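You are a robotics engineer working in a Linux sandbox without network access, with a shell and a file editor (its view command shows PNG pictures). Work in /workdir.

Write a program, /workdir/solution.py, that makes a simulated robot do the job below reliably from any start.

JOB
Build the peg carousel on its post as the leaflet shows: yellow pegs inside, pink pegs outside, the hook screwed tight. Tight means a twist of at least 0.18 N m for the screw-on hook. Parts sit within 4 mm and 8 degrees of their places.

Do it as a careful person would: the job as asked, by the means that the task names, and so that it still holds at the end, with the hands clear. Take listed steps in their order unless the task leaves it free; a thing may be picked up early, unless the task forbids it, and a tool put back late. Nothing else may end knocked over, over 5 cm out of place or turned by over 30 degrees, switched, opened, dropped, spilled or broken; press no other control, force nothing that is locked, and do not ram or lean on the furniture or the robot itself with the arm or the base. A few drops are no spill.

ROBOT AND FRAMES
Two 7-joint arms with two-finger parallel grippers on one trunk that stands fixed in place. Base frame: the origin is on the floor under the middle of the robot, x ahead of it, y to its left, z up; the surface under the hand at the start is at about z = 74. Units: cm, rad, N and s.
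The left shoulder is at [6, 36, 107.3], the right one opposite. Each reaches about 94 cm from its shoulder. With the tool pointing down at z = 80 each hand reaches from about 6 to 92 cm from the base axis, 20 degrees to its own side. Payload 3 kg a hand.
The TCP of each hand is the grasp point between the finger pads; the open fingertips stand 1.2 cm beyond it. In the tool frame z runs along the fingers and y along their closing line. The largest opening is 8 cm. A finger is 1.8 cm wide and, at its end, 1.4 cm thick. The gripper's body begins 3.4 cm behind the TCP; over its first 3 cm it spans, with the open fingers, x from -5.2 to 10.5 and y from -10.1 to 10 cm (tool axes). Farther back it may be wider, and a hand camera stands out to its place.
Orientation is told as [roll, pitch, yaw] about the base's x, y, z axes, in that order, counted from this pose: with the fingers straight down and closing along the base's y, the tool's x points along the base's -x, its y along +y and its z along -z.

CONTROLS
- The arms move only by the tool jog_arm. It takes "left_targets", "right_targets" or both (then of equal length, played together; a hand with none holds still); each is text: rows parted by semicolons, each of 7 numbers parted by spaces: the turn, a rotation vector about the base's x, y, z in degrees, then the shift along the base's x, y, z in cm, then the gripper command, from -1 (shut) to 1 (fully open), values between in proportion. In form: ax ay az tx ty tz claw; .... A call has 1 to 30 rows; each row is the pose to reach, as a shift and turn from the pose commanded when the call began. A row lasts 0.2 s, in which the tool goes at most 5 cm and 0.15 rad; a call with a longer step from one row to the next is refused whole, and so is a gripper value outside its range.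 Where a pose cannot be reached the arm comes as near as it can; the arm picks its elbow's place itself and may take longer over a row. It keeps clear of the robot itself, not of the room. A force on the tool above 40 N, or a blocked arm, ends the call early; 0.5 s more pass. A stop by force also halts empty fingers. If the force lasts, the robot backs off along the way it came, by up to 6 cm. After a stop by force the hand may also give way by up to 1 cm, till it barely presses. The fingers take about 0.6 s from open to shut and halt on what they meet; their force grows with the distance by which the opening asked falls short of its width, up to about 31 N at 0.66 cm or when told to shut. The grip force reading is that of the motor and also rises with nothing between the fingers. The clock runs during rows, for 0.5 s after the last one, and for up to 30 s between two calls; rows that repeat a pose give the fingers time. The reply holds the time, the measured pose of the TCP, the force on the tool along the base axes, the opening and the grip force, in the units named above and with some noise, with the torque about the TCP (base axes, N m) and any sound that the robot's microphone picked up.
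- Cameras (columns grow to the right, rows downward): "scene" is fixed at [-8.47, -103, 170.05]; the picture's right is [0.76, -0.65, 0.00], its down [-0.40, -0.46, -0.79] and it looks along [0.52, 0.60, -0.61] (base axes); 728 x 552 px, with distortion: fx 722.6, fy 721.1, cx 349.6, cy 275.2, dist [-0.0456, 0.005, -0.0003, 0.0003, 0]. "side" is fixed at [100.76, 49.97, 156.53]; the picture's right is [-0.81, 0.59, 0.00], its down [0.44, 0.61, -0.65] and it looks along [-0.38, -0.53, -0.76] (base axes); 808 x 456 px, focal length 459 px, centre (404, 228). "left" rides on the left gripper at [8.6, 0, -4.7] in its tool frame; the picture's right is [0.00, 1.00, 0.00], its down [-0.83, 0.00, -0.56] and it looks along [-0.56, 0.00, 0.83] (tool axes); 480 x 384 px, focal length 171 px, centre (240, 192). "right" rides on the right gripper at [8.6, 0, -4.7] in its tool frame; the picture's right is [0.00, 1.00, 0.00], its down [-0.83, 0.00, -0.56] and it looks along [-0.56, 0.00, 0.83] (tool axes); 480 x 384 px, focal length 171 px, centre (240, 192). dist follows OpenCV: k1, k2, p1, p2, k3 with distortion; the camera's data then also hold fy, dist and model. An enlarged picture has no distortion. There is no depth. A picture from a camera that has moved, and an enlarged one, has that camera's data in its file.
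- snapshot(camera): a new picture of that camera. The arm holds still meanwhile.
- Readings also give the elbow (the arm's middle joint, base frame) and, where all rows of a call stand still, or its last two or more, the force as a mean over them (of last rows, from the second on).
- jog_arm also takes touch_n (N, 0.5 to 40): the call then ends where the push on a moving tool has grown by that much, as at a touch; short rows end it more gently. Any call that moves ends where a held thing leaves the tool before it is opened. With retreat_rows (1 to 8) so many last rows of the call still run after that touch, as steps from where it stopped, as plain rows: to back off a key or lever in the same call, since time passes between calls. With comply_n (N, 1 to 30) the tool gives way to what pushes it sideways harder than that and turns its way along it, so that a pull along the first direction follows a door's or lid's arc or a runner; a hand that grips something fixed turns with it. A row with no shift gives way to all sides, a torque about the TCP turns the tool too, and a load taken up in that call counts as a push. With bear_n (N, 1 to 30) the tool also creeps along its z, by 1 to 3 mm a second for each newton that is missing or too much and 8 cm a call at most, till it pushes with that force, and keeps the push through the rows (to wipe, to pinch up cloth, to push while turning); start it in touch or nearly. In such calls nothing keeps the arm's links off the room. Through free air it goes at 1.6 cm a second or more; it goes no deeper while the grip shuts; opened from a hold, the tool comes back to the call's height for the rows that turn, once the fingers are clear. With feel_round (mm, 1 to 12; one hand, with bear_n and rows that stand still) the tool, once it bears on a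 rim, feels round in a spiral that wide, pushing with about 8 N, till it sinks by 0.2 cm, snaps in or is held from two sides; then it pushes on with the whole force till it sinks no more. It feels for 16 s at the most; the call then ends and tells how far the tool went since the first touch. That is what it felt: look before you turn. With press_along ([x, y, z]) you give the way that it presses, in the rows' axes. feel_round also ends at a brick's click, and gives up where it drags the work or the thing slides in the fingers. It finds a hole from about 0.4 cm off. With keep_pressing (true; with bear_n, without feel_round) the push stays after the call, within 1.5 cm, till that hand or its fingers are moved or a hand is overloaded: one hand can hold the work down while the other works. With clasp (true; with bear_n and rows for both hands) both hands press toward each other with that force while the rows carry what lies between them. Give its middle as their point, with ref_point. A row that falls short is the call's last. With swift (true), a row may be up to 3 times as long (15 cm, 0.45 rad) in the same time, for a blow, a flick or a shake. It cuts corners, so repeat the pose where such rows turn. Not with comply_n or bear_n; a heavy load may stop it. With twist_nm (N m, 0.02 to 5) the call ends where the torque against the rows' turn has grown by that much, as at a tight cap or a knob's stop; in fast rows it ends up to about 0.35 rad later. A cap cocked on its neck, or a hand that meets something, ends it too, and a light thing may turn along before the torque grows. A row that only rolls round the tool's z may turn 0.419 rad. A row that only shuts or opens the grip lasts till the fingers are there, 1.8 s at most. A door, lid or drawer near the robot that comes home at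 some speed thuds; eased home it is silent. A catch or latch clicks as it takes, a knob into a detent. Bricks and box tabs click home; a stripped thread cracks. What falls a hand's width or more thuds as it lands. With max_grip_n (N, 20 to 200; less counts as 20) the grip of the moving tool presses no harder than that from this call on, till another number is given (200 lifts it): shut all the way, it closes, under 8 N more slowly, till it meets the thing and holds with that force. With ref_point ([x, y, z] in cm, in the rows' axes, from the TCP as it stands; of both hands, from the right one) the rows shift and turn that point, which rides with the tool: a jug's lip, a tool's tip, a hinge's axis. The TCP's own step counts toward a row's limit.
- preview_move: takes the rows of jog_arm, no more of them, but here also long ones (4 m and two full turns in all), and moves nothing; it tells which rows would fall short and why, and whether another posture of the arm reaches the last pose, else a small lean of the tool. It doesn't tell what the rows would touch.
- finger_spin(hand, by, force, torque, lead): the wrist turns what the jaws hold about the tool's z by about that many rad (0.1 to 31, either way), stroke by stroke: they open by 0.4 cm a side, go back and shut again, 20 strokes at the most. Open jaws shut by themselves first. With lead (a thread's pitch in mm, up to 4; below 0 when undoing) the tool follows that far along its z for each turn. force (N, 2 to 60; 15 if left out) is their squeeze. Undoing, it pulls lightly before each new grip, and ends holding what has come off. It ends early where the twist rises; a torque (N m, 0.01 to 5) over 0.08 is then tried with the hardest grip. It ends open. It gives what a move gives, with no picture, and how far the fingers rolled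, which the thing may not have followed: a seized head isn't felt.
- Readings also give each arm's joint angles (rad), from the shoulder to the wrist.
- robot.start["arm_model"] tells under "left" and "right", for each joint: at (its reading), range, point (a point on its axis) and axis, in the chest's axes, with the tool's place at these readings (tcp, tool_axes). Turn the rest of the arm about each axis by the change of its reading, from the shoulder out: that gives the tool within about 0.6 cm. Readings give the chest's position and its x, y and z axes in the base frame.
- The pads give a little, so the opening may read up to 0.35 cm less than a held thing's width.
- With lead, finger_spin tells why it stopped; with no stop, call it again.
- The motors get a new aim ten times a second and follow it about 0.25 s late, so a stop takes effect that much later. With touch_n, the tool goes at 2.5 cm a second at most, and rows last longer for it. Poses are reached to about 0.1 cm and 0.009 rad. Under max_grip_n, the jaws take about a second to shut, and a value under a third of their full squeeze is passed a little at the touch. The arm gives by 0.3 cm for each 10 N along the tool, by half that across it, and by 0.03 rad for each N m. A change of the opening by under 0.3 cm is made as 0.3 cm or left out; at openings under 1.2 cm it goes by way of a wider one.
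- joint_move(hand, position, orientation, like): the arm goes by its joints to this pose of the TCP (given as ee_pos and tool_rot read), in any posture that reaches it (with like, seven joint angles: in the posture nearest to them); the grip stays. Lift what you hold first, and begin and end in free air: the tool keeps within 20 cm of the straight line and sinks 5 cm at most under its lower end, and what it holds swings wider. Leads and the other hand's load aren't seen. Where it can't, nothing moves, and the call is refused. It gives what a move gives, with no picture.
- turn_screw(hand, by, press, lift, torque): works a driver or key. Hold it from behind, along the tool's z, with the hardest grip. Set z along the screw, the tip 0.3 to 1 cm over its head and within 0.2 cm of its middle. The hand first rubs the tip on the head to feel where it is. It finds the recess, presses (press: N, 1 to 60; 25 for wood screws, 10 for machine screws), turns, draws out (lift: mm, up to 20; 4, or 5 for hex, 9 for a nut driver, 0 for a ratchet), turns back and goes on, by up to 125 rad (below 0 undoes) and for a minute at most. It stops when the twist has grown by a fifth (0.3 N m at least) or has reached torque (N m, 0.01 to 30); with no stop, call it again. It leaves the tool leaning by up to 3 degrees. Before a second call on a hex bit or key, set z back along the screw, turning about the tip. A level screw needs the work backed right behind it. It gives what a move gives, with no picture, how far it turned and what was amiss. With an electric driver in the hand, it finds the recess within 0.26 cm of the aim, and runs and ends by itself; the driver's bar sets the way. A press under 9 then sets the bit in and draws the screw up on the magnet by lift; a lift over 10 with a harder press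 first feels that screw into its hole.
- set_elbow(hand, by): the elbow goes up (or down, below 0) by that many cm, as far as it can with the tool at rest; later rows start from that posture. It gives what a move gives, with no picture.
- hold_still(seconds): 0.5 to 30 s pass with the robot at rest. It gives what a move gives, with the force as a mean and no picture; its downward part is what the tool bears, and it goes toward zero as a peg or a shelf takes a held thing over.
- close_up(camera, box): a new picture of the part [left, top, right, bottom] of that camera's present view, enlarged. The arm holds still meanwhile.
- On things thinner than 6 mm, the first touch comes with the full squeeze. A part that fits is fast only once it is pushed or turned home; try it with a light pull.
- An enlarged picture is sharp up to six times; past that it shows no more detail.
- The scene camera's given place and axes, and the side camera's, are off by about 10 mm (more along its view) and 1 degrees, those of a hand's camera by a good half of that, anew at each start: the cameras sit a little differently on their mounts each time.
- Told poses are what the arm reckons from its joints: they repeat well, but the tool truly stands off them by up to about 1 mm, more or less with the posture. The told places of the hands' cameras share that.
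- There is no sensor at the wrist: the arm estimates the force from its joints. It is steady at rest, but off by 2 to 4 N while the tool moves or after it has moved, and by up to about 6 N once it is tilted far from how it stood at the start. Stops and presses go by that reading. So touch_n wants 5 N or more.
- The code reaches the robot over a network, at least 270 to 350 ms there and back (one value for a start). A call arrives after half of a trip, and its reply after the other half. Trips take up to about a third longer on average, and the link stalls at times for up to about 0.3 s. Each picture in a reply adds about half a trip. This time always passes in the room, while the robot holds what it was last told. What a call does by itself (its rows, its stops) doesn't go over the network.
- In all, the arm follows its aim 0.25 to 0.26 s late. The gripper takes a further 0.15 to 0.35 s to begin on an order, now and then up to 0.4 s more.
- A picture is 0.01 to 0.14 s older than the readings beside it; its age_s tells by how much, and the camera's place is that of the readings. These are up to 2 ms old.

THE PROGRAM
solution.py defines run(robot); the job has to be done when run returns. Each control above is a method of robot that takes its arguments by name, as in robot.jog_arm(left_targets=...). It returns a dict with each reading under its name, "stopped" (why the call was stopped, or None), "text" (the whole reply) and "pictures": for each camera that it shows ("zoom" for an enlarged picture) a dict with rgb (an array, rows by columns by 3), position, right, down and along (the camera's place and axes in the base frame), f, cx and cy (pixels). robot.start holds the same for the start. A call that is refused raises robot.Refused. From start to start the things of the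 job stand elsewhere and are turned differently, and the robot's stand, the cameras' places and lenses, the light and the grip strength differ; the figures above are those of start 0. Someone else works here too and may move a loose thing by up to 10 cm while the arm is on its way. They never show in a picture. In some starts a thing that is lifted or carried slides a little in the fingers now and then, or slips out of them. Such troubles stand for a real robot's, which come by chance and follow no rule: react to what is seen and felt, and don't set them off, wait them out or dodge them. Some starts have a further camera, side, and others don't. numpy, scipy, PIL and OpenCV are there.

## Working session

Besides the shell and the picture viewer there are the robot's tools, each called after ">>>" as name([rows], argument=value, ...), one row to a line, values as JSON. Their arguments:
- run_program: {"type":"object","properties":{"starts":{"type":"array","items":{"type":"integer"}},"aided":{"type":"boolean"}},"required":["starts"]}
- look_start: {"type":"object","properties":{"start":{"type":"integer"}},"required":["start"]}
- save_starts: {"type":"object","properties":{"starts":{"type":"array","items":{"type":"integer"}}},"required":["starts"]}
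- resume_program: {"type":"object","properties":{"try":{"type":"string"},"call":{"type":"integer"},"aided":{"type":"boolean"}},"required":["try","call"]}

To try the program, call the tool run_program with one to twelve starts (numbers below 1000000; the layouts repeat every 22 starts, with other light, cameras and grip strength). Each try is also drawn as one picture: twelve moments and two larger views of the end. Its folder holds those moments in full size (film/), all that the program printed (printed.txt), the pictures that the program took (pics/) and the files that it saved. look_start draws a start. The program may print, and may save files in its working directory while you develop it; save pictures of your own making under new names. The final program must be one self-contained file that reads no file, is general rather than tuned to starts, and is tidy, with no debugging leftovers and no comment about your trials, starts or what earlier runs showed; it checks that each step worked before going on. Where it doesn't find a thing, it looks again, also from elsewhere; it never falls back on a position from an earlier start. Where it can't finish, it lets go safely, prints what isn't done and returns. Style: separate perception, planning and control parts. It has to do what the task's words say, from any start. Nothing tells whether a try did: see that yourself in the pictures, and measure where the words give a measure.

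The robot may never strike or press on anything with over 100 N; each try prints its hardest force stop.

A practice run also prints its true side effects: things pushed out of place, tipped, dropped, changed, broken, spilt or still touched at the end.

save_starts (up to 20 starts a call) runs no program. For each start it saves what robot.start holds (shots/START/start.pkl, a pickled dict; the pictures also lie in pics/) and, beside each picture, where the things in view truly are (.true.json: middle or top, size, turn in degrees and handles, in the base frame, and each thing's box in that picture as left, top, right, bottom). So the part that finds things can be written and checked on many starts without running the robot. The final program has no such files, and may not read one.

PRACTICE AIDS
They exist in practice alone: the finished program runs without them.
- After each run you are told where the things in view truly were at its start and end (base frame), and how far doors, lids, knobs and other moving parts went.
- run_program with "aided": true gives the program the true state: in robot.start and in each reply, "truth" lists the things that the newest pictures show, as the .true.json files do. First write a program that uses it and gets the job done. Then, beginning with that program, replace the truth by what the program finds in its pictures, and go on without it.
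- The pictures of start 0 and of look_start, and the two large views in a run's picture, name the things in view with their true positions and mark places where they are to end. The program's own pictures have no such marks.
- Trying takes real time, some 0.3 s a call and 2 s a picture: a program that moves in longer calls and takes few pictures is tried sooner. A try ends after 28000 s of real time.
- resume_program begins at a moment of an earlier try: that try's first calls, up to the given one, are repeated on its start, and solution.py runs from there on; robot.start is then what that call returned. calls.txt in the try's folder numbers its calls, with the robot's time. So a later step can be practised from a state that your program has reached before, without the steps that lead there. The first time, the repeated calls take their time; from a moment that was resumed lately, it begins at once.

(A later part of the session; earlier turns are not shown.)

```bash
cd /workdir; cat src/j_job.py; cat src/h_control.py
```

```text
# ======================================================================================================================
# The job
# ======================================================================================================================

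class Job:
    """Does the leaflet's steps in their order, deciding each move from what is known just then."""
    STEPS = ("hub", "arm", "hook", "yellow peg", "pink peg")
    MOST_TROUBLES, MOST_MOVES, MOST_SHOVES = 15, 130, 20

    def __init__(self, robot):
        self.worker = Worker(robot)
        self.scene = self.worker.scene
        self.surveyed = self.tight = self.trued = self.checked = False
        self.purpose, self.given_up_on, self.shoves = "mount", [], 0

    def left(self, kind):
        return kinds()[kind].count - len(self.scene.of(kind, "mounted"))

    def step(self):
        """The kind of part whose turn it is."""
        return next((kind for kind in self.STEPS if self.left(kind)), None)

    def undone(self):
        """What remains to be done, in words."""
        words = [f"{self.left(kind)} x {kind} to mount" for kind in self.STEPS if self.left(kind)]
        return words + ["the hook to screw tight"] * (not self.tight) + ["the last check"] * (not self.checked)

    def progress(self):
        return sum(thing.state == "mounted" for thing in self.scene.things) + self.surveyed + self.tight

    def do(self):
        """Goes on as long as there is progress to show for the moves made and the troubles met."""
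        moves = troubles = farthest = 0
        while self.undone() and troubles < self.MOST_TROUBLES and moves < self.MOST_MOVES:
            try:
                self.next_move()
            except Exception as trouble:
                print(f"Trying again: {trouble}.")
                troubles += 1
            moves += 1
            if self.progress() > farthest:
                moves, troubles, self.shoves, farthest = 0, 0, 0, self.progress()
                self.worker.mishaps, self.worker.safe_height = [], TABLE

    def next_move(self):
        worker, scene = self.worker, self.scene
        self.tight = self.tight and not self.left("hook")
        if not self.surveyed:
            worker.survey()
            self.surveyed = True
        elif worker.hold and self.purpose != "shove":
            self.go_on(worker.hold)
        elif scene.missing() not in ([], self.given_up_on):
            worker.search()
            self.given_up_on = scene.missing()
        elif worker.hold:
            self.shove_with(worker.hold)
        elif not self.left("hook") and not self.tight:
            worker.screw_hook()
            self.tight = True
        elif self.tight and not self.trued:
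            self.trued = True
            worker.true_up((0.45, 0.55))
        elif self.step():
            self.fetch(self.step())
        else:
            worker.true_up(np.linspace(0.18, 0.3, 7))
            self.checked = True

    def take(self, pick, purpose):
        """Makes the pick, if there is one, and tells whether there was."""
        if pick:
            self.purpose = purpose
            self.worker.pick(pick)
        return bool(pick)

    def borrow(self, plan):
        """Makes sure of the stuck parts, or picks up a peg that would help to shove them. Tells whether it did."""
        for part in plan.stuck_parts():
            if not part.sure and self.shoves < self.MOST_SHOVES:
                self.shoves += 1
                self.worker.look_again(part)
                return True
        hanging = [part for part in self.scene.of(self.step(), "mounted") if part.shape is PEG]
        pegs = [part for part in self.scene.loose_parts() if part.shape is PEG] + hanging
        stuck = plan.stuck_parts() if self.shoves < self.MOST_SHOVES else []
        pick = stuck and (plan.borrowing(stuck, pegs) or plan.unhanging(stuck, hanging))
        self.shoves += 2 * bool(pick)
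        return self.take(pick, "shove")

    def shove(self, plan, parts, pushers):
        """Shoves one of the parts toward the open, if that can be done, and tells whether so."""
        push = self.shoves < self.MOST_SHOVES and plan.push(parts, pushers)
        if push:
            self.shoves += 1
            self.worker.push(push)
        return bool(push)

    def fetch(self, kind):
        """Picks up a part that the carousel would hem in, or else one to mount, or frees one of them to pick up."""
        plan, parts = self.worker.planner(), self.scene.of(kind, "loose")
        if not parts:
            self.given_up_on = []
            raise Trouble(f"no {kind} is in sight")
        parts.sort(key=lambda part: np.linalg.norm(part.middle - self.scene.the("post").middle))
        if self.clear_ground(plan):
            return
        pick = plan.pick_to_mount(parts)
        if pick and pick.cost < AWKWARD:
            self.take(pick, "mount")
            return
        shift = plan.best_pick([part for part in parts if len(part.lay_at) < 4], plan.cost_to_lay)
        if not (self.take(shift if shift and shift.cost < AWKWARD else plan.blocker(parts), "shift")
                or self.borrow(plan) or self.take(pick, "mount") or self.take(shift, "shift")
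                or self.shove(plan, parts, [Pusher(hand) for hand in HANDS])):
            self.worker.forget(parts[0])
            raise Trouble(f"no {kind} can be gripped")

    def clear_ground(self, plan):
        """Makes a move toward getting the parts out of tight places while there is room. Tells whether it did."""
        parts = [part for part in plan.would_be_trapped() if len(part.lay_at) < 4]
        if not parts and self.step() != "hub":
            return False
        pick, purpose = plan.best_pick(parts, plan.cost_to_lay), "mount" if "peg" in self.step() else "shift"
        return (pick and pick.cost < AWKWARD and self.take(pick, purpose) or self.take(plan.blocker(parts), "shift")
                or self.borrow(plan) or self.take(pick, purpose)
                or self.shove(plan, plan.stuck_parts(), [Pusher(hand) for hand in HANDS]))

    def shove_with(self, hold):
        """Gets the borrowed peg held by its head, and shoves with it for as long as that is of use."""
        plan = self.worker.planner()
        handover = not (hold.endways or hold.unsure) and plan.handover(hold, plan.head_takeovers(hold))
        if handover:
            self.worker.hand_over(*handover)
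        elif hold.unsure or not hold.endways or not self.shove(plan, plan.stuck_parts(), [Pusher(hold.hand, hold)]):
            self.purpose = "shift" if plan.would_be_trapped() else "mount"

    def go_on(self, hold):
        """Mounts the held part, or hands it to the hand that can, or lays it where it is better placed."""
        worker, plan = self.worker, self.worker.planner()
        if self.purpose == "mount" and hold.part.kind == self.step() and not hold.unsure:
            if plan.seats(hold):
                return worker.mount(plan.seats(hold)[0])
            handover = plan.handover(hold, plan.takeovers(hold)) or plan.handover(hold, plan.relays(hold))
            if handover:
                return worker.hand_over(*handover)
        lay = plan.spot(hold)
        if lay:
            return worker.put_down(lay)
        handover = plan.handover(hold, plan.side_takeovers(hold))
        if handover:
            return worker.hand_over(*handover)
        worker.lower_and_let_go()
        raise Trouble(f"there was no better place to put the {hold.part.kind} down")

    def wind_up(self):
        """Puts down what is held and takes both hands away."""
        worker = self.worker
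        self.purpose = "mount" if self.purpose == "shove" else "shift"
        for attempt in range(6):
            try:
                if worker.hold and attempt < 3:
                    self.go_on(worker.hold)
                elif worker.hold:
                    worker.lower_and_let_go()
                else:
                    for hand in sorted(HANDS, key=lambda hand: -gap(worker.rig.tool(hand), PARKED[hand])[0]):
                        worker.park(hand)
                    return
            except Exception as trouble:
                print(f"While winding up: {trouble}.")


def run(robot):
    job = Job(robot)
    job.do()
    job.wind_up()
    print(f"Not done: {', '.join(job.undone())}." if job.undone() else "The carousel is built.")


# ======================================================================================================================
# Control: the calls to the robot
# ======================================================================================================================

class Trouble(Exception):
    """A step went wrong; it may be tried again."""


class Rig:
    """The robot's controls, in terms of poses."""

    def __init__(self, robot):
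        self.robot = robot
        self.reading = robot.start
        chest = pose(self.reading["chest position"], np.transpose(self.reading["chest axes"]))
        self.chains = {hand: Chain(self.reading["arm_model"][hand], chest) for hand in HANDS}
        self.cameras = {hand: Camera() for hand in HANDS}
        self.claws = {hand: self.claw_for(self.opening(hand)) for hand in HANDS}

    @staticmethod
    def claw_for(opening):
        return float(np.clip(2 * opening / MAX_OPENING - 1, -1, 1))

    def tool(self, hand):
        axes = Rotation.from_euler("xyz", self.reading[f"{hand}_tool_rot"]).as_matrix() @ FINGERS_DOWN
        return pose(self.reading[f"{hand}_ee_pos"], axes)

    def joints(self, hand):
        return np.array(self.reading[f"{hand}_joint angles"])

    def opening(self, hand):
        return self.reading[f"{hand}_opening"]

    def twist(self, hand):
        """The torque against a clockwise turn, taken at rest."""
        self.call("hold_still", seconds=0.5)
        return self.reading[f"{hand}_ft_torque"][2]

    def gripper(self, hand, with_camera=True):
        return Thing("gripper", gripper_shape(self.opening(hand), with_camera), self.tool(hand))

    @property
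    def stopped(self):
        return self.reading["stopped"]

    def call(self, name, **given):
        try:
            self.reading = getattr(self.robot, name)(**given)
        except self.robot.Refused as refusal:
            raise Trouble(f"{name} was refused: {refusal}") from None

    def rows(self, hand, path):
        start, turns = self.tool(hand), [np.zeros(3)]
        for at in path:
            short = rotvec(at[:3, :3] @ start[:3, :3].T)
            turns.append(min(short, short - 2 * np.pi * unit(short), key=lambda way: np.linalg.norm(way - turns[-1])))
        return [(*np.degrees(way), *(at[:3, 3] - start[:3, 3]), self.claws[hand]) for way, at in zip(turns[1:], path)]

    @staticmethod
    def targets(hand, rows):
        return {f"{hand}_targets": "; ".join(" ".join(f"{value:.3f}" for value in row) for row in rows)}

    def jog(self, hand, rows, **options):
        self.call("jog_arm", **self.targets(hand, rows), **options)

    def reached(self, hand, target):
        far, angle = gap(self.tool(hand), target)
        return not self.stopped and far < 0.5 and angle < 0.04

    def can_glide(self, hand, path):
        """Whether the arm can follow these poses from its present posture."""
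        some = path[np.unique(np.linspace(0, len(path) - 1, 20).astype(int))]
        return "short" not in self.robot.preview_move(**self.targets(hand, self.rows(hand, some)))["text"]

    def glide(self, hand, *targets, step=3.5, swing=0.13, **options):
        """Straight on through these tool poses. Tells whether the tool got to the last one."""
        path = evenly(steps_through([self.tool(hand), *targets], step / 4, swing / 4), self.tool(hand), step, swing)
        for first in range(0, len(path), 30):
            self.jog(hand, self.rows(hand, path[first:first + 30]), **options)
            if self.stopped:
                break
        return self.reached(hand, targets[-1])

    def swing(self, hand, target, posture):
        """By the joints to a tool pose. Tells whether the tool got there."""
        angles = Rotation.from_matrix(target[:3, :3] @ FINGERS_DOWN).as_euler("xyz")
        try:
            self.call("joint_move", hand=hand, position=target[:3, 3].tolist(), orientation=angles.tolist(),
                      like=posture.tolist())
        except Trouble:
            return False
        return self.reached(hand, target)

    def follow(self, hand, route):
        """Along a route, by the joints where the arm can't glide along it. Tells whether the tool got to its end."""
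        path, postures = route.path, route.postures
        if not (route.plain and self.can_glide(hand, path)):
            return all(self.swing(hand, path[k], postures[k]) for k in milestones(postures))
        if self.glide(hand, *path):
            self.mind_elbow(hand, postures[-1])
        return self.reached(hand, path[-1])

    def mind_elbow(self, hand, posture):
        """Raises the elbow if it has sunk away from where this posture has it."""
        now, planned = self.chains[hand].forward([self.joints(hand), posture])[1][:, 3]
        if np.linalg.norm(planned - now) > 6 and planned[2] > now[2] + 0.5:
            self.call("set_elbow", hand=hand, by=planned[2] - now[2])

    def set_opening(self, hand, opening):
        self.claws[hand] = self.claw_for(opening)
        self.jog(hand, [(0, 0, 0, 0, 0, 0, self.claws[hand])] * 2)

    def shut(self, hand):
        """Grips with full force and gives the opening that is left."""
        self.set_opening(hand, 0)
        return self.opening(hand)

    def view(self, hand, point=None, radius=None):
        """A picture from the hand's camera: the whole view, or the ball of that radius round a point enlarged."""
        if point is None:
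            picture = self.robot.snapshot(camera=hand)["pictures"][hand]
        else:
            picture = self.robot.close_up(camera=hand, box=self.zoom_box(hand, point, radius))["pictures"]["zoom"]
        return self.as_view(hand, picture)

    def as_view(self, hand, picture):
        return View(picture, self.cameras[hand], [self.gripper(hand, False), self.gripper(OTHER[hand])])

    def zoom_box(self, hand, point, radius):
        lens = self.robot.start["pictures"][hand]
        size = np.array(lens["rgb"].shape[1::-1])
        local = apply(inverse(self.tool(hand) @ CAMERA_MOUNT @ self.cameras[hand].correction), point)
        depth = max(local[2], 1.0)
        middle = local[:2] / depth * lens["f"] + (lens["cx"], lens["cy"])
        half = size / 2 * np.clip(2 * radius * lens["f"] * np.linalg.norm(local) / depth ** 2 / size[1], 1 / 6, 1)
        middle = np.clip(middle, half, size - half)
        return [int(round(value)) for value in (*(middle - half), *(middle + half))]
```

```bash
cd /workdir; sed -n 1,300p src/i_skills.py
```

```text
class Worker:
    """The robot's skills. Each checks its own outcome, and raises Trouble with the hand in free air if that is bad."""

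    def __init__(self, robot):
        self.rig, self.scene = Rig(robot), Scene()
        self.hold, self.last_seen, self.safe_height = None, None, TABLE
        self.mishaps, self.searched, self.vain_looks = [], [], []

    def planner(self):
        return Planner(self.rig, self.scene, self.mishaps)

    def mishap(self, hand, tool, words):
        """A Trouble to raise; later plans shun the tool pose at which it came about."""
        self.mishaps.append((hand, tool))
        return Trouble(words)

    def holds(self, hand):
        return self.hold is not None and self.hold.hand == hand

    # Moving

    def travel(self, hand, target, opening=None):
        """Through free air to a pose; an empty hand's jaws go to the opening on the way."""
        rig, opening = self.rig, None if self.holds(hand) else opening
        route = self.planner().route(hand, target, max(opening or 0, rig.opening(hand)), self.hold, self.safe_height)
        if route is None:
            self.draw_back(hand)
            raise self.mishap(hand, target, f"the {hand} hand has no free way")
        if opening:
            rig.claws[hand] = rig.claw_for(opening)
        arrived, bumped = rig.follow(hand, route), bool(rig.stopped)
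        self.feel_hold()
        if not arrived:
            if bumped:
                self.back_off(hand, route)
            raise self.mishap(hand, target, f"the {hand} hand {'met something' if bumped else 'fell short'} on its way")
        if opening and abs(rig.opening(hand) - opening) > 0.3:
            rig.set_opening(hand, opening)

    def back_off(self, hand, route):
        """After a bump: goes back a little along the route and then up, and travels higher from now on."""
        rig = self.rig
        tool = rig.tool(hand)
        behind = route.path[:1 + np.argmin([np.dot(gap(at, tool), (1, 10)) for at in route.path])]
        rig.glide(hand, *behind[::-1][:4], touch_n=15)
        rig.glide(hand, shifted(rig.tool(hand), Z * 4), touch_n=10)
        self.safe_height = max(self.safe_height, tool[2, 3]) + 8

    def draw_back(self, hand):
        """Raises the elbows, and feels its way a little up and toward the shoulder if the hand is down low."""
        for each in HANDS:
            self.rig.call("set_elbow", hand=each, by=15)
        tool = self.rig.tool(hand)
        homeward = unit(self.rig.chains[hand].points[0] - tool[:3, 3])
        if tool[2, 3] < TABLE + 28:
            self.rig.glide(hand, shifted(tool, 4 * unit(Z - tool[:3, 2] + 0.5 * homeward)), touch_n=8)

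    def park(self, hand):
        if gap(self.rig.tool(hand), PARKED[hand])[0] > 2:
            self.travel(hand, PARKED[hand])

    def go_to_work(self, hand, target, opening=None):
        self.park(OTHER[hand])
        self.travel(hand, target, opening)

    # Looking

    def view_of(self, hand, part):
        return self.rig.view(hand, part.middle, part.shape.radius + 2)

    def view_past(self, hand, *zoom):
        """A picture in which a held part only stands in the way."""
        view = self.rig.view(hand, *zoom)
        view.blockers += [self.hold.part.moved(self.carried().at)] if self.hold else []
        return view

    def survey(self):
        """Finds the table and the fixtures from high up, then the parts and the cameras' true places from nearer."""
        rig, scene = self.rig, self.scene
        views = [rig.as_view(hand, rig.robot.start["pictures"][hand]) for hand in HANDS]
        for stations in STATIONS:
            for hand in sorted(HANDS, key=lambda hand: -abs(rig.tool(OTHER[hand])[1, 3] - stations[hand][1, 3])):
                self.travel(hand, stations[hand])
            views += [rig.view(hand) for hand in HANDS]
            for view in views[-2:]:
                view.camera.grey = table_grey(view)
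            scene.table = Table(views)
            scene.discover(views, scene.FIXTURES, 1)
            if not scene.missing(scene.FIXTURES):
                break
        else:
            raise Trouble("the post, the rack and the leaflet can't all be found")
        post = scene.the("post")
        places, weights = scene.whereabouts(post.middle, 36)
        unseen = weights
        for hand in HANDS:
            earlier, unseen = [], np.maximum(unseen, 0.3 * weights)
            for _ in range(3):
                views.append(self.look_out([hand], places, unseen, earlier)[1])
                unseen = unseen * (1 - 0.75 * made_out(views[-1], places, scene.things))
        views.append(self.close_look(post, POST_TOP))
        scene.calibrate(views, list(rig.cameras.values()))
        scene.discover(views)
        self.searched = views
        for view in views:
            view.forget_workings()

    def look_out(self, hands, places, weights, earlier, zoom=()):
        """Takes one of the hands to where it sees much of the weighted places, and gives it with its picture."""
        lookout = self.planner().lookout(hands, places, weights, earlier, self.hold)
        if lookout is None:
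            raise Trouble("there is no place to look from")
        hand, tool = lookout
        self.go_to_work(hand, tool, MAX_OPENING)
        earlier.append(tool)
        return hand, self.view_past(hand, *zoom)

    def close_look(self, thing, height, radius=7.5, earlier=None):
        """An enlarged picture of a thing from above."""
        ring = thing.at[:3, 3] + Z * height + polygon(8) @ np.eye(2, 3) * 0.6 * radius
        return self.look_out(HANDS, ring, np.ones(8), [] if earlier is None else earlier, (thing.middle, radius))[1]

    def search(self):
        """Looks for what is missing, first where it was last seen and then ever farther round."""
        scene, views, earlier = self.scene, self.searched, []
        middle = scene.the("post").middle if self.last_seen is None else self.last_seen
        unseen = 1.0
        for spread in (12, 14, 18, 24, 30, 40, 50, 60, 70, 80) if not views else (80,) * 8:
            places, weights = scene.whereabouts(middle, spread)
            weights = weights * unseen * (0.001 + scene.suspicion(views, places) ** 2)
            views.append(self.look_out(HANDS, places, weights, earlier)[1])
            del earlier[:-1]
            scene.review(views[-1])
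            scene.discover(views[-4:])
            scene.discover_aloft(views[-2:])
            scene.discover_leaning(views[-3:])
            if not scene.missing():
                break
            unseen = unseen * (1 - 0.8 * made_out(views[-1], places, scene.things))
        else:
            scene.bar = PLAUSIBLE
        views.clear()

    def look_at(self, hand, part):
        """Sees exactly where a loose part lies, from the hand above it."""
        view = self.view_past(hand, part.middle, part.shape.radius + 3.5)
        if not self.scene.identify(part, view):
            self.forget(part)
            self.scene.review(self.view_past(hand))
            raise self.mishap(hand, self.rig.tool(hand), f"the {part.kind} isn't where it was")
        self.scene.review(view)

    def look_again(self, part, hands=HANDS):
        """The same from a lookout; after a failure, the next one is turned otherwise."""
        marks = apply(part.at, part.shape.core)
        self.look_at(self.look_out(hands, marks, np.ones(len(marks)), self.vain_looks)[0], part)
        self.vain_looks.clear()

    def forget(self, part):
        self.last_seen, self.searched = part.middle, []
        self.scene.forget(part)

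    # Holding

    def carried(self):
        """The held part, at the pose that the tool gives it."""
        hold = self.hold
        hold.part.at = self.rig.tool(hold.hand) @ inverse(hold.grip)
        return hold.part

    def feel_hold(self):
        """Gives the held part up for lost if the jaws have shut on nothing."""
        hold = self.hold
        if hold and self.rig.stopped:
            self.rig.call("hold_still", seconds=1)
        if hold and self.rig.opening(hold.hand) < 0.4:
            self.forget(self.carried())
            self.hold = None
            self.rig.set_opening(hold.hand, min(hold.site.width + LET_GO, MAX_OPENING))
            raise Trouble(f"the {hold.part.kind} isn't in the {hold.hand} hand")

    def view_hold(self, views=None):
        """Finds out how the part sits in the fingers. Tells whether it could be made out."""
        hold, part, tool = self.hold, self.carried(), self.rig.tool(self.hold.hand)
        seen = self.scene.see_in_hand(part, tool, views or [self.view_of(hold.hand, part)])
        hold.grip = inverse(part.at) @ tool
        return seen

    def see_hold(self, views=None):
        """Makes sure of how the part sits in the fingers, and tells whether that is much as it was thought to."""
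        self.feel_hold()
        hold, part, before = self.hold, self.hold.part, self.carried().at
        if not self.view_hold(views):
            hold.unsure = True
            raise Trouble(f"the {part.kind} can't be made out in the {hold.hand} hand")
        far, angle = gap(spun(part.at, before) if hold.site.closing is None or part.shape is PEG else part.at, before)
        return far < 0.5 and angle < 0.15

    def let_go(self, way):
        """Opens the hand a little and draws it back."""
        hold, rig = self.hold, self.rig
        self.carried().state, self.hold = "loose", None
        rig.set_opening(hold.hand, min(rig.opening(hold.hand) + LET_GO, MAX_OPENING))
        rig.glide(hold.hand, shifted(rig.tool(hold.hand), 0.4 * way), touch_n=12)
        if not rig.stopped:
            rig.glide(hold.hand, shifted(rig.tool(hold.hand), 0.6 * way))

    def close_in(self, pick):
        """Takes the hand over the part, and sees how that lies. Gives the pick as it then has to be."""
        hand, part = pick.hold.hand, pick.hold.part
        for _ in range(3):
            hidden = self.planner().hidden(part, pick.hover) > HIDDEN
            if hidden:
                self.look_again(part, [hand])
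            else:
                self.go_to_work(hand, pick.hover, pick.opening)
                self.look_at(hand, part)
            planned, pick = pick, self.planner().repick(pick)
            if pick is None:
                raise self.mishap(hand, planned.tool, f"the {part.kind} can't be gripped as planned")
            if hidden:
                break
            if gap(pick.hover, planned.hover)[0] < 0.8 and abs(pick.opening - planned.opening) < 0.1:
                return pick
        self.go_to_work(hand, pick.hover, pick.opening)
        return pick

    def pick(self, pick):
        pick = self.close_in(pick)
        rig, hand, part = self.rig, pick.hold.hand, pick.hold.part
        rig.glide(hand, pick.hover, shifted(pick.tool, unit(pick.way) * 3.5))
        if not rig.glide(hand, pick.tool, touch_n=9) and gap(rig.tool(hand), pick.tool)[0] > 0.25:
            rig.glide(hand, pick.hover)
            self.scene.review(rig.view(hand))
            raise self.mishap(hand, pick.tool, f"the fingers met something on the way to the {part.kind}")
        if abs(rig.shut(hand) - pick.hold.site.width + 0.1) > 0.6:
            rig.set_opening(hand, pick.opening)
            rig.glide(hand, pick.hover)
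            self.scene.review(rig.view(hand))
            raise self.mishap(hand, pick.tool, f"the fingers missed the {part.kind}")
        self.hold, part.state = pick.hold, "held"
        part.lay_at.append(part.middle)
        rig.glide(hand, *self.planner().way_up(pick))
        self.see_hold()

    def push(self, push):
        """With the held peg or the shut fingers, once a closer look bears the plan out."""
        rig, hand, part = self.rig, push.hand, push.part
        before = part.at
        self.look_again(part, [hand])
        far, angle = gap(spun(part.at, before) if part.shape.rolls else part.at, before)
        if far > 0.3 or angle > 0.1:
            return
        self.go_to_work(hand, shifted(push.tool, push.way))
        if self.hold and not self.see_hold():
            return
        if not self.hold:
            rig.shut(hand)
        rig.glide(hand, shifted(push.tool, unit(push.way) * 3.5))
        if rig.glide(hand, push.tool, touch_n=7):
            rig.glide(hand, shifted(push.tool, push.stroke), step=0.5, touch_n=8)
        moved = rig.tool(hand)[:3, 3] - push.tool[:3, 3]
        rig.glide(hand, shifted(rig.tool(hand), -0.15 * unit(push.stroke) + push.way))
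        self.mishaps.append((hand, push.tool))
        part.at = shifted(part.at, moved * (0.6, 0.6, 0))
        self.forget(part)

    def put_down(self, lay):
        rig, hand, part = self.rig, self.hold.hand, self.hold.part
        self.go_to_work(hand, lay.hover)
        if not self.hold.unsure and not self.see_hold():
            return
        rig.glide(hand, shifted(lay.tool, Z * 3.5))
        self.feel_hold()
        rig.glide(hand, lay.tool, touch_n=7)
        self.feel_hold()
        self.let_go(lay.way)
        if self.planner().hidden(part, rig.tool(hand)) > HIDDEN:
            self.look_again(part, [hand])
        else:
            self.look_at(hand, part)

    def lower_and_let_go(self):
        """Takes the held part straight down till it meets something, and leaves it there."""
        hand, part = self.hold.hand, self.carried()
        self.rig.glide(hand, shifted(self.rig.tool(hand), Z * (TABLE - part.skin()[:, 2].min())), touch_n=6)
        self.mishaps.append((hand, self.rig.tool(hand)))
        self.let_go(Z * 12)
        self.forget(part)

    def hand_over(self, other, at):
        rig, hold, part = self.rig, self.hold, self.hold.part
        back, opening = pose(-Z * STAND_OFF), min(other.site.width + LET_GO, MAX_OPENING)
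        self.go_to_work(hold.hand, at @ hold.grip)
        self.travel(other.hand, at @ other.grip @ back, opening)
        if not self.see_hold([self.view_of(hand, self.carried()) for hand in HANDS]):
            return
        target = (spun(part.at, at) if other.site.closing is None else part.at) @ other.grip
```

```bash
cd /workdir; sed -n 300,540p src/i_skills.py
```

```text
        target = (spun(part.at, at) if other.site.closing is None else part.at) @ other.grip
        rig.glide(other.hand, target @ back, target @ pose(-Z * 2.5))
        there = rig.glide(other.hand, target, touch_n=8)
        if not there or abs(rig.shut(other.hand) - other.site.width + 0.1) > 0.4:
            rig.set_opening(other.hand, opening)
            rig.glide(other.hand, target @ back)
            self.feel_hold()
            raise self.mishap(other.hand, target, f"the {other.hand} hand didn't get hold of the {part.kind}")
        self.let_go(-STAND_OFF * rig.tool(hold.hand)[:3, 2])
        self.hold, part.state = Hold(other.hand, part, other.site, inverse(part.at) @ rig.tool(other.hand)), "held"
        rig.glide(other.hand, rig.tool(other.hand) @ back)
        self.see_hold()

    # Mounting

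    def aim(self, seat):
        """Hovers the part over its place by pictures of both. Gives the tool's last pose, unless the part has slid."""
        rig, hold, part = self.rig, self.hold, self.hold.part
        lift, tool = Z * (FITTINGS[part.kind].entry + HOVER), seat.tool
        for _ in range(4):
            goal = seat.carrier.at @ seat.place
            view = rig.view(hold.hand, (self.carried().middle + goal[:3, 3] - Z * 2) / 2, part.shape.radius + 4.5)
            if not self.see_hold([view]):
                return None
            self.scene.see_carrier(seat.carrier, [view], part)
            goal = seat.carrier.at @ seat.place
            tool = (spun(goal, part.at) if part.shape.rolls else goal) @ hold.grip
            far, angle = gap(shifted(tool, lift), rig.tool(hold.hand))
            rig.glide(hold.hand, shifted(tool, lift))
            if far < 0.3 and angle < 0.04:
                break
        return tool

    def mount(self, seat):
        rig, hand, part = self.rig, self.hold.hand, self.hold.part
        hover = shifted(seat.tool, Z * (FITTINGS[part.kind].entry + HOVER))
        self.go_to_work(hand, shifted(hover, Z * 0.7))
        tool = self.aim(seat)
        if tool is None:
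            return
        rig.glide(hand, shifted(tool, -Z * 0.2), touch_n=MOUNTING_PUSH)
        if not self.gets_on(seat):
            rig.glide(hand, shifted(rig.tool(hand), Z * (hover[2, 3] - rig.tool(hand)[2, 3])))
            raise self.mishap(hand, seat.tool, f"the {part.kind} doesn't go on")
        if part.shape is HOOK:
            self.stroke(hand, STROKE, bear_n=4)
        self.let_go(Z * 5)
        self.check_mounted(part, seat.carrier, seat.place, self.view_of(hand, part))

    def height_over(self, seat):
        """How far the held part is over its place; an arm is looked at, since it may have swung in the fingers."""
        self.feel_hold()
        if self.hold.part.shape is ARM:
            self.view_hold()
        return self.carried().at[2, 3] - (seat.carrier.at @ seat.place)[2, 3]

    def gets_on(self, seat):
        """Feels round for the part's place if need be. Tells whether the part is on it, though perhaps not home."""
        rig, hand, part = self.rig, self.hold.hand, self.hold.part
        if self.height_over(seat) < 0.35:
            return True
        if angle_between(part.at[:3, 2], Z) < 0.2:
            still = rig.rows(hand, [rig.tool(hand)] * 2)
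            rig.jog(hand, still, bear_n=MOUNTING_PUSH, feel_round=4, press_along=[0, 0, -1])
        return self.height_over(seat) < FITTINGS[part.kind].caught

    def press_home(self, part, goal):
        """Presses the part down if it has stuck on the way to its place, and then gives a picture of it."""
        rig, (x, y, height) = self.rig, part.at[:3, 3] - goal[:3, 3]
        stuck = part.shape is not HOOK and np.hypot(x, y) < 0.7 and 0.2 < height < FITTINGS[part.kind].entry - 0.5
        press = self.planner().press(part, goal) if stuck else None
        if press is None:
            return None
        hand, tool = press
        self.go_to_work(hand, shifted(tool, Z * (height + 3)))
        rig.shut(hand)
        rig.glide(hand, tool, touch_n=15)
        rig.glide(hand, shifted(tool, Z * 6))
        rig.set_opening(hand, SCREW_OPENING)
        return self.view_of(hand, part)

    def check_mounted(self, part, carrier, place, view):
        """By this picture, or else by one from elsewhere. A part that can't be got home is looked for anew."""
        def shows_it_home(view):
            if view and part.shape is PEG:
                self.scene.see_carrier(carrier, [view], part)
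            return view and self.scene.sits_home(part, carrier, place, [view])

        if not (shows_it_home(view)
                or shows_it_home(self.close_look(part, 0, part.shape.radius + 2, [view.blockers[0].at]))
                or shows_it_home(self.press_home(part, carrier.at @ place))):
            self.forget(part)
            raise Trouble(f"the {part.kind} isn't seen in its place")
        part.state = "mounted"

    def arm_views(self):
        """Goes round the carousel, and gives each of its arms with an enlarged picture of it."""
        unseen, earlier = self.scene.of("arm", "mounted"), []
        while unseen and len(earlier) < 7:
            holes = [apply(arm.at, [(x, 0, ARM_SOCKET_TOP) for x in ARM_HOLES.values()]) for arm in unseen]
            hand, whole = self.look_out(HANDS, np.vstack(holes), np.ones(2 * len(holes)), earlier)
            for arm, places in list(zip(unseen, holes)):
                if made_out(whole, places, self.scene.things).min() > 0.5 - 0.06 * len(earlier):
                    unseen.remove(arm)
                    yield arm, self.rig.view(hand, arm.middle, 8)
        if unseen:
            raise Trouble("not all arms of the carousel can be seen")

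    def inspect(self):
        """Sees how the arms stand now that the hook holds them, and that the pegs so far hang in them."""
        scene, doubtful = self.scene, []
        hub = scene.the("hub")
        for arm, view in self.arm_views():
            arm.at = level = pose((*arm.at[:2, 3], hub.at[2, 3] + HUB_DECK), frame(hub.at[:3, 2], arm.at[:3, 0]))
            if not scene.see_arm(arm, [view]):
                doubtful.append((arm, hub, inverse(hub.at) @ level, view))
            for kind in ("yellow peg", "pink peg"):
                place = FITTINGS[kind].places[0]
                doubtful += [(peg, arm, place, view) for peg in scene.of(kind, "mounted")
                             if gap(peg.at, arm.at @ place)[0] < 2.5 and not scene.sits_home(peg, arm, place, [view])]
        for doubt in doubtful:
            self.check_mounted(*doubt)

    # Screwing

    def round_post(self, hand, angle, swing, lead=0.0):
        """Poses that turn the tool clockwise about the hub's axis, and sink it by `lead` for each whole turn."""
        axis, tool = self.scene.the("hub").at[:3, 3], self.rig.tool(hand)
        angles = np.linspace(0, angle, 2 + int(abs(angle) / swing))[1:]
        return [shifted(twisted(tool, np.r_[0, 0, 0, -Z * a], axis), -Z * lead * a / (2 * np.pi)) for a in angles]

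    def stroke(self, hand, angle, swing=0.13, **options):
        rows = self.rig.rows(hand, self.round_post(hand, angle, swing, HOOK_PITCH))
        self.rig.jog(hand, rows, **options)

    def see_hook(self, hand):
        hook = self.scene.the("hook")
        if not self.scene.see_on_stud(hook, [self.rig.view(hand, hook.middle, 6)]):
            self.forget(hook)
            raise Trouble("the hook isn't seen in its place")

    def reach_for_hook(self):
        """Puts the open fingers round the top of the mounted hook. Gives the hand."""
        rig, hook = self.rig, self.scene.the("hook")
        options = self.planner().screwing_grips(hook)
        if not options:
            raise Trouble("no hand can turn the hook")
        hand, tool = options[0]
        self.go_to_work(hand, shifted(tool, Z * 5), SCREW_OPENING)
        self.see_hook(hand)
        tools = [at for _, at in self.planner().screwing_grips(hook, [hand]) if gap(at, tool)[1] < 1]
        tool = tools[0] if tools else tool
        rig.glide(hand, shifted(tool, Z * 5))
        if not rig.glide(hand, tool, touch_n=8):
            rig.glide(hand, shifted(tool, Z * 5))
            raise self.mishap(hand, tool, "the fingers met the hook")
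        return hand

    def leave_hook(self, hand):
        self.rig.set_opening(hand, SCREW_OPENING)
        self.rig.glide(hand, shifted(self.rig.tool(hand), Z * 6))
        self.see_hook(hand)

    def grip_ring(self, hand):
        if not 0.4 < self.rig.shut(hand) < 1.5:
            self.leave_hook(hand)
            raise Trouble("the fingers missed the hook's ring")

    def twist_held(self, hand):
        """How much the twist on the wrist drops as the fingers open; the reading's drift is the same both times."""
        held = self.rig.twist(hand)
        self.rig.set_opening(hand, 2.5)
        return held - self.rig.twist(hand)

    def turn_hook(self, hand, twists):
        """One stroke, in small steps where the twist is up. Notes the twists felt; tells whether the hook is tight."""
        rig, hook = self.rig, self.scene.the("hook")
        left = min(STROKE, rig.chains[hand].roll_left(rig.joints(hand)) - 0.45)
        while left > 0.03:
            self.grip_ring(hand)
            before, asked = rig.tool(hand), min(0.05 if twists[-1] > 0.1 else STROKE / 2, left)
            self.stroke(hand, asked, 0.06, twist_nm=0.22)
            left -= max(-rotvec(rig.tool(hand)[:3, :3] @ before[:3, :3].T)[2], 0.01) if rig.stopped else asked
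            hook.at = rig.tool(hand) @ inverse(before) @ hook.at
            twists.append(self.twist_held(hand))
            if twists[-1] > TIGHT and twists[-2] > 0.6 * TIGHT:
                return True
        return False

    def screw_hook(self):
        """Turns the hook half a turn at a time till it is well tight, and sees that it has come down on the arms."""
        rig, hand, twists = self.rig, self.reach_for_hook(), [0.0]
        for _ in range(12):
            tight = self.turn_hook(hand, twists)
            if tight:
                break
            rig.set_opening(hand, SCREW_OPENING)
            if not rig.glide(hand, *self.round_post(hand, -STROKE, 0.5)):
                break
        self.leave_hook(hand)
        if not tight or self.scene.the("hook").at[2, 3] - self.scene.the("hub").at[2, 3] > HUB_SHOULDER + 0.35:
            raise Trouble("the hook isn't screwed down")

    # Truing up

    def centre_hub(self):
        """Turns the carousel by its hook, within the play on the post, so that its arms are off alike to both sides."""
        asides = self.scene.asides()
        angle = np.clip((asides.max() + asides.min()) / 2 / (HUB_PIN_RADIUS + ARM_HOLES["pink"]), -0.06, 0.06)
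        hand = self.reach_for_hook()
        self.grip_ring(hand)
        self.stroke(hand, angle, 0.02)
        self.scene.turn_mounted(-angle)
        self.leave_hook(hand)

    def straighten(self, arm):
        """Swings an arm straight on its pin: the jaws close in on its end, just short of a grip."""
        rig, straddle = self.rig, self.planner().straddle(arm)
        if straddle:
            hand, tool = straddle
            self.go_to_work(hand, shifted(tool, Z * 5), STRADDLE_OPENING)
            if rig.glide(hand, tool, touch_n=8):
                for opening in (ARM_WIDTH + 1.2, ARM_WIDTH + 0.1, STRADDLE_OPENING):
                    rig.set_opening(hand, opening)
            rig.glide(hand, shifted(tool, Z * 5))

    def true_up(self, tolerances):
        """Checks the carousel, and sets its hub and arms right till the arms' ends are within a growing tolerance."""
        self.inspect()
        for tolerance in tolerances:
            arms, asides = self.scene.of("arm", "mounted"), self.scene.asides()
            if np.abs(asides).max() < tolerance:
                return
            if np.ptp(asides) > 2 * tolerance - 0.06:
                self.straighten(arms[np.abs(asides - np.median(asides)).argmax()])
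            else:
                self.centre_hub()
            self.inspect()
        if np.abs(self.scene.asides()).max() > tolerances[-1] + 0.04:
            raise Trouble("the carousel's arms aren't straight")
```

```bash
cd /workdir; cat dev/lg.sh; cat dev/tr.sh; wc -l runs/040_start118/log.txt; dev/tr.sh 040_start118 | cut -c1-170 | head -60
```

```text
#!/bin/bash
# lg.sh RUN FROM TO [all]: the log between two call numbers
awk -v a=$2 -v b=$3 '/^#/{n=substr($1,2)+0} n>=a&&n<=b' /workdir/runs/$1*/log.txt | grep -v "^      twist \|elbow" | { [ -z "$4" ] && grep -v "refit\|identify\|see_in_hand\|shut " || cat; } | sed 's/stop jog_arm stopped in//; s/the commanded pose is now the measured one//; s/the force on the tool changed by as much as was asked; the commanded pose now lies on the row.* (\[/touch ([/; s/  */ /g; s/0000000[0-9]*//; s/ r[0-9]* / /' | cut -c1-150 | uniq -c | sed 's/^ *1 //'
#!/bin/bash
# tr.sh RUN [context]: troubles with a little context
grep -v "^      twist \|elbow" /workdir/runs/$1*/log.txt -h | sed 's/stop jog_arm stopped in//; s/the commanded pose is now the measured one//; s/  */ /g; s/0000000[0-9]*//' | grep -B${2:-3} '!!' | cut -c1-170
532 runs/040_start118/log.txt
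 #54 identify arm True agree 1.00 at [ 54.51 -20.96 75.44] axis [0.01 0. 1. ] moved [0.04 0. 0.01]
 shut 2.66 force 22.1 [1.4 0.1 1.2]
 #58 row 4 (right hand): the held thing left the tool; ([60.6, -20.2, 82.0], [1.0, -1.0, -2.0])
 !! the arm isn't in the right hand
--
 #493 identify yellow peg True agree 0.96 at [87.65 8.84 74.89] axis [ 0.25 -0.96 0.12] moved [0.01 0.14 0.04]
 #500 row 1 (left hand): the held thing left the tool; ([86.0, 21.0, 81.1], [-2.0, -1.0, -1.0])
#501 t1013 r904 search
 !! the pink peg isn't in the left hand
--
#626 t1259 r1093 mount on hub [ 61.62 -18.6 87.05] tilt1 cost0.31
 #628 row 8 (right hand): the held thing left the tool; ([62.8, -61.0, 83.8], [-1.0, -0.0, 0.0])
 sound thud
 !! the arm isn't in the right hand
--
 #1154 refit pink peg agree 0.84 moved [ 1.83 1.01 -0.09] tilt 6.4 turn 30.1
 #1175 row 29 (left hand): the held thing left the tool; ([61.5, 7.0, 90.7], [2.0, 3.0, 1.0])
 sound thud
 !! the yellow peg isn't in the left hand
--
#1240 t2584 r2165 push right yellow peg [63.17 4.81 74.88] from [65.56 2.45 81.19] by [-6.18 6.17 0. ] tilt13 cost1.28
#1240 t2584 r2165 look_again yellow peg [63.17 4.81 74.88] ['right']
 #1244 identify yellow peg True agree 0.96 at [63.22 4.73 74.96] axis [ 0.64 -0.77 0.09] moved [ 0.06 -0.08 0. ]
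 !! the yellow peg can't be made out in the right hand
--
 #1385 identify yellow peg True agree 0.97 at [56.64 9.36 74.84] axis [ 0.75 -0.65 0.08] moved [-0.03 -0.02 -0.12]
 shut 0.85 force 22.3 [-1.5 1.1 1.6]
 #1389 row 3 (left hand): the held thing left the tool; ([58.3, 10.0, 82.4], [-2.0, 0.0, 1.0])
 !! the yellow peg isn't in the left hand
--
 #1798 identify yellow peg True agree 0.98 at [93.16 24.46 74.86] axis [ 0.7 -0.7 0.1] moved [ 0. 0. -0.]
 #1801 identify yellow peg True agree 0.97 at [93.14 24.45 74.87] axis [ 0.71 -0.7 0.1 ] moved [0. 0. 0.01]
 #1804 identify yellow peg True agree 0.96 at [93.17 24.46 74.87] axis [ 0.71 -0.7 0.11] moved [0.03 0.01 0.01]
 !! the yellow peg can't be gripped as planned
```

```bash
cd /workdir; cat dev/st.py; cat dev/pv.py; cat dev/trace.py
```

```text
import sys; _a=sys.argv; sys.argv=['x']
exec(open('/workdir/dev/why.py').read().split("if __name__=='__main__':\n    for n in map")[0]); sys.argv=_a
def at(run,call=None):
    """the job as it stood at a move boundary of a run"""
    ss=states(run); d=ss[-1] if call is None else [s for s in ss if s['call']==call][-1]
    job=Job(Fake(int(run.split('start')[1])%22)); thaw(job,d); job.worker.rig.reading=d['reading']; return job
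def show(job,kinds_=None):
    for t in job.scene.things:
        if kinds_ is None or t.kind in kinds_: print(' ',t.kind,t.state,np.round(t.middle,2),'z-axis',np.round(t.at[:3,2],2),'yaw %.1f'%np.degrees(yaw_of(t.at)))
def pic(run,call,job,hand,opening=8.0):
    """the picture of that call as a View"""
    import glob,os,json
    d=glob.glob('/workdir/runs/%s*'%run)[0]
    calls=[int(l.split()[0]) for l in open(d+'/calls.txt') if l.split()[-1] in('snapshot','close_up')]
    files=sorted((f for f in glob.glob(d+'/pics/*.png') if not os.path.basename(f).startswith('000')),key=lambda f:int(os.path.basename(f).split('_')[0]))
    f=dict(zip(calls[len(calls)-len(files):],files))[call]
    p={k:np.array(v) if isinstance(v,list) else v for k,v in json.load(open(f[:-4]+'.json')).items()}; p['rgb']=cv2.imread(f)[...,::-1].copy()
    v=View(p,job.worker.rig.cameras[hand],[])
    m=v.told@inverse(CAMERA_MOUNT); v.blockers=[Thing('gripper',gripper_shape(opening,False),m)]
    return v
# perception harness on saved runs (no stubs)
import sys,time,pickle,glob as _g
exec(open('/workdir/dev/x.py').read())
exec(open('/workdir/dev/trace.py').read())
L=[]; log=lambda *a:L.append(a[0])
import re
def ags(): r=' '.join(re.search(r'agree 0?(\S+)',l).group(1) for l in L if 'agree' in l); L.clear(); return r
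def at(run,call=None):
    """the job as it stood at a move boundary of a run"""
    ss=states(run); d=ss[-1] if call is None else [s for s in ss if s['call']==call][-1]
    job=Job(Fake(int(run.split('start')[1])%22)); thaw(job,d); job.worker.rig.reading=d['reading']; return job
def show(job,kinds_=None):
    for t in job.scene.things:
        if kinds_ is None or t.kind in kinds_: print(' ',t.kind,t.state,np.round(t.middle,2),'z-axis',np.round(t.at[:3,2],2),'yaw %.1f'%np.degrees(yaw_of(t.at)))
def pic(run,call,job,hand,opening=8.0):
    """the picture of that call as a View"""
    import glob,os,json
    d=glob.glob('/workdir/runs/%s*'%run)[0]
    calls=[int(l.split()[0]) for l in open(d+'/calls.txt') if l.split()[-1] in('snapshot','close_up')]
    files=sorted((f for f in glob.glob(d+'/pics/*.png') if not os.path.basename(f).startswith('000')),key=lambda f:int(os.path.basename(f).split('_')[0]))
    f=dict(zip(calls[len(calls)-len(files):],files))[call]
    p={k:np.array(v) if isinstance(v,list) else v for k,v in json.load(open(f[:-4]+'.json')).items()}; p['rgb']=cv2.imread(f)[...,::-1].copy()
    v=View(p,job.worker.rig.cameras[hand],[])
    m=v.told@inverse(CAMERA_MOUNT); v.blockers=[Thing('gripper',gripper_shape(opening,False),m)]
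    return v
# dev wrapper: logs the skills' calls, and dumps the state before each move
import functools,traceback,copy
np.set_printoptions(precision=2,suppress=True,linewidth=200); LOG=[]; T0=time.time()
def log(*a):
    line=' '.join(str(x) for x in a); LOG.append(line); open('log.txt','a').write(line+'\n')
CALLS=[0]
class Counted:
    def __init__(s,r): s._r=r; s.start=r.start; s.Refused=r.Refused
    def __getattr__(s,n):
        f=getattr(s._r,n)
        def g(**k):
            CALLS[0]+=1; r=f(**k)
            if r.get('stopped'): log('      #%d stop'%CALLS[0],n,r['stopped'][:130],*[(np.round(r[h+'_ee_pos'],1).tolist(),np.round(r[h+'_wrist_force']).tolist()) for h in HANDS if h+'_targets' in k])
            if n=='set_elbow': log('      elbow',k['hand'],round(k['by'],1),np.round(r[k['hand']+'_elbow']).tolist(),np.round(r[k['hand']+'_joint angles'],1).tolist())
            if n=='preview_move' and 'short' in r['text']: log('      preview',r['text'][:260])
            for key in r:
                if 'sound' in key or 'hear' in key: log('      sound',r[key])
            return r
        return g
def brief(x):
    if isinstance(x,Pick): return '%s %s site%s %s tilt%.0f open%.1f cost%.2f'%(x.hold.hand,x.hold.part.kind,x.hold.site.point,x.tool[:3,3],np.degrees(angle_between(x.tool[:3,2],-Z)),x.opening,x.cost)
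    if isinstance(x,Push): return '%s %s %s from %s by %s tilt%.0f cost%.2f'%(x.hand,x.part.kind,x.part.middle,x.tool[:3,3],x.stroke,np.degrees(angle_between(x.tool[:3,2],-Z)),x.cost)
    if isinstance(x,Seat): return 'on %s %s tilt%.0f cost%.2f'%(x.carrier.kind,x.tool[:3,3],np.degrees(angle_between(x.tool[:3,2],-Z)),x.cost)
    if isinstance(x,Thing): return '%s %s'%(x.kind,x.middle)
    if isinstance(x,Hold): return 'to %s %s'%(x.hand,x.grip[:3,3])
    if isinstance(x,np.ndarray) and x.shape==(4,4): return str(x[:3,3])
    return str(x)[:40]
def traced(cls,name):
    f=getattr(cls,name)
    def g(self,*a,**k):
        log('#%d t%.0f r%.0f'%(CALLS[0],self.rig.reading['t'],time.time()-T0),name,*[brief(x) for x in a])
        try: return f(self,*a,**k)
        except Trouble as e: log('   !!',e); raise
    setattr(cls,name,g)
for _n in ('survey','search','pick','push','put_down','hand_over','mount','screw_hook','inspect','centre_hub','straighten','press_home','look_again'): traced(Worker,_n)
_locate=locate; DETAIL=[False]
def locate(thing,views,*a,**k):
    b=thing.at; r=_locate(thing,views,*a,**k)
    if sys._getframe(1).f_code.co_name in('refit','see_in_hand') and sys._getframe(2).f_code.co_name!='fitted': log('      #%d %s %s agree %.2f moved %s tilt %.1f turn %.1f'%(CALLS[0],sys._getframe(1).f_code.co_name,thing.kind,r,thing.at[:3,3]-b[:3,3],np.degrees(angle_between(thing.at[:3,2],b[:3,2])),np.degrees(gap(thing.at,b)[1])))
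    return r
_idf=Scene.identify
def _idf2(self,p,v):
    b=p.at; r=_idf(self,p,v); log('      #%d identify %s %s agree %.2f at %s axis %s moved %s'%(CALLS[0],p.kind,r,edge_agreement(p,[v],near(p,self.present(),20)),p.middle,p.at[:3,2],p.at[:3,3]-b[:3,3])); return r
Scene.identify=_idf2
_tw=Worker.twist_held
def _twist(self,h):
    o=self.rig.opening(h); r=_tw(self,h); log('      twist %.2f yaw %.0f z %.2f open %.2f'%(r,np.degrees(self.rig.reading[h+'_tool_rot'][2]),self.rig.tool(h)[2,3],o)); return r
Worker.twist_held=_twist
_shut=Rig.shut
def _shut2(self,h):
    r=_shut(self,h)
    if sys._getframe(1).f_code.co_name!='grip_ring': log('      shut %.2f force %.1f'%(r,self.reading[h+'_finger_force']),np.array(self.reading[h+'_wrist_force']))
    return r
Rig.shut=_shut2
def freeze(job):
    w=job.worker; S=w.scene
    return dict(call=CALLS[0],things=[(t.kind,t.at.copy(),t.state) for t in S.things],table=S.table and (S.table.low,S.table.high),cams={h:(c.correction,c.grey) for h,c in w.rig.cameras.items()},claws=dict(w.rig.claws),
      hold=w.hold and (w.hold.hand,S.things.index(w.hold.part),SITES[w.hold.part.shape].index(w.hold.site),w.hold.grip.copy(),w.hold.unsure),flags={k:getattr(job,k) for k in('surveyed','tight','trued','checked','purpose')},last=w.last_seen,
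      reading={k:v for k,v in w.rig.reading.items() if k!='pictures'})
def thaw(job,d):
    w=job.worker; S=w.scene
    S.things=[Thing(k,kinds()[k].shape,at.copy(),kinds()[k].colour,state=st) for k,at,st in d['things']]
    S.table=Table.__new__(Table); S.table.low,S.table.high=d['table']
    for h,(c,g) in d['cams'].items(): w.rig.cameras[h].correction,w.rig.cameras[h].grey=c,g
    w.rig.claws=dict(d['claws']); w.last_seen=d['last']; job.__dict__.update(d['flags'])
    if d['hold']: h,i,s,g,u=d['hold']; p=S.things[i]; w.hold=Hold(h,p,SITES[p.shape][s],g,u)
STATES=[]
_nm=Job.next_move
class Halt(BaseException): pass
STOP=[lambda job:False]
def _next(self):
    STATES.append(freeze(self)); pickle.dump(STATES,open('states.pkl','wb'))
    if STOP[0](self): raise Halt
    try: return _nm(self)
    except (Trouble,Halt): raise
    except Exception: log('   !! BUG',traceback.format_exc()[-700:]); raise
Job.next_move=_next
def states(run): return pickle.load(open(_g.glob('/workdir/runs/%s*/states.pkl'%run)[0],'rb'))
def dev_run(robot,resume=None):
    if resume: robot.start['pictures']=Fake(0).start['pictures']
    job=Job(Counted(robot))
    if resume: d=[s for s in states(resume[0]) if s['call']==resume[1]][-1]; thaw(job,d); CALLS[0]=d['call']
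    try: job.do(); job.wind_up()
    except Halt: pass
    except Exception: print(traceback.format_exc()[-900:])
    STATES.append(freeze(job)); pickle.dump(STATES,open('states.pkl','wb'))
    print('undone',job.undone()[:2],'real %.0f s'%(time.time()-T0))
    return job
_ins=Worker.inspect
def _ins2(self):
    _ins(self); log('      aside',[round(float(self.scene.aside(a)),2) for a in self.scene.of('arm','mounted')])
Worker.inspect=_ins2
```

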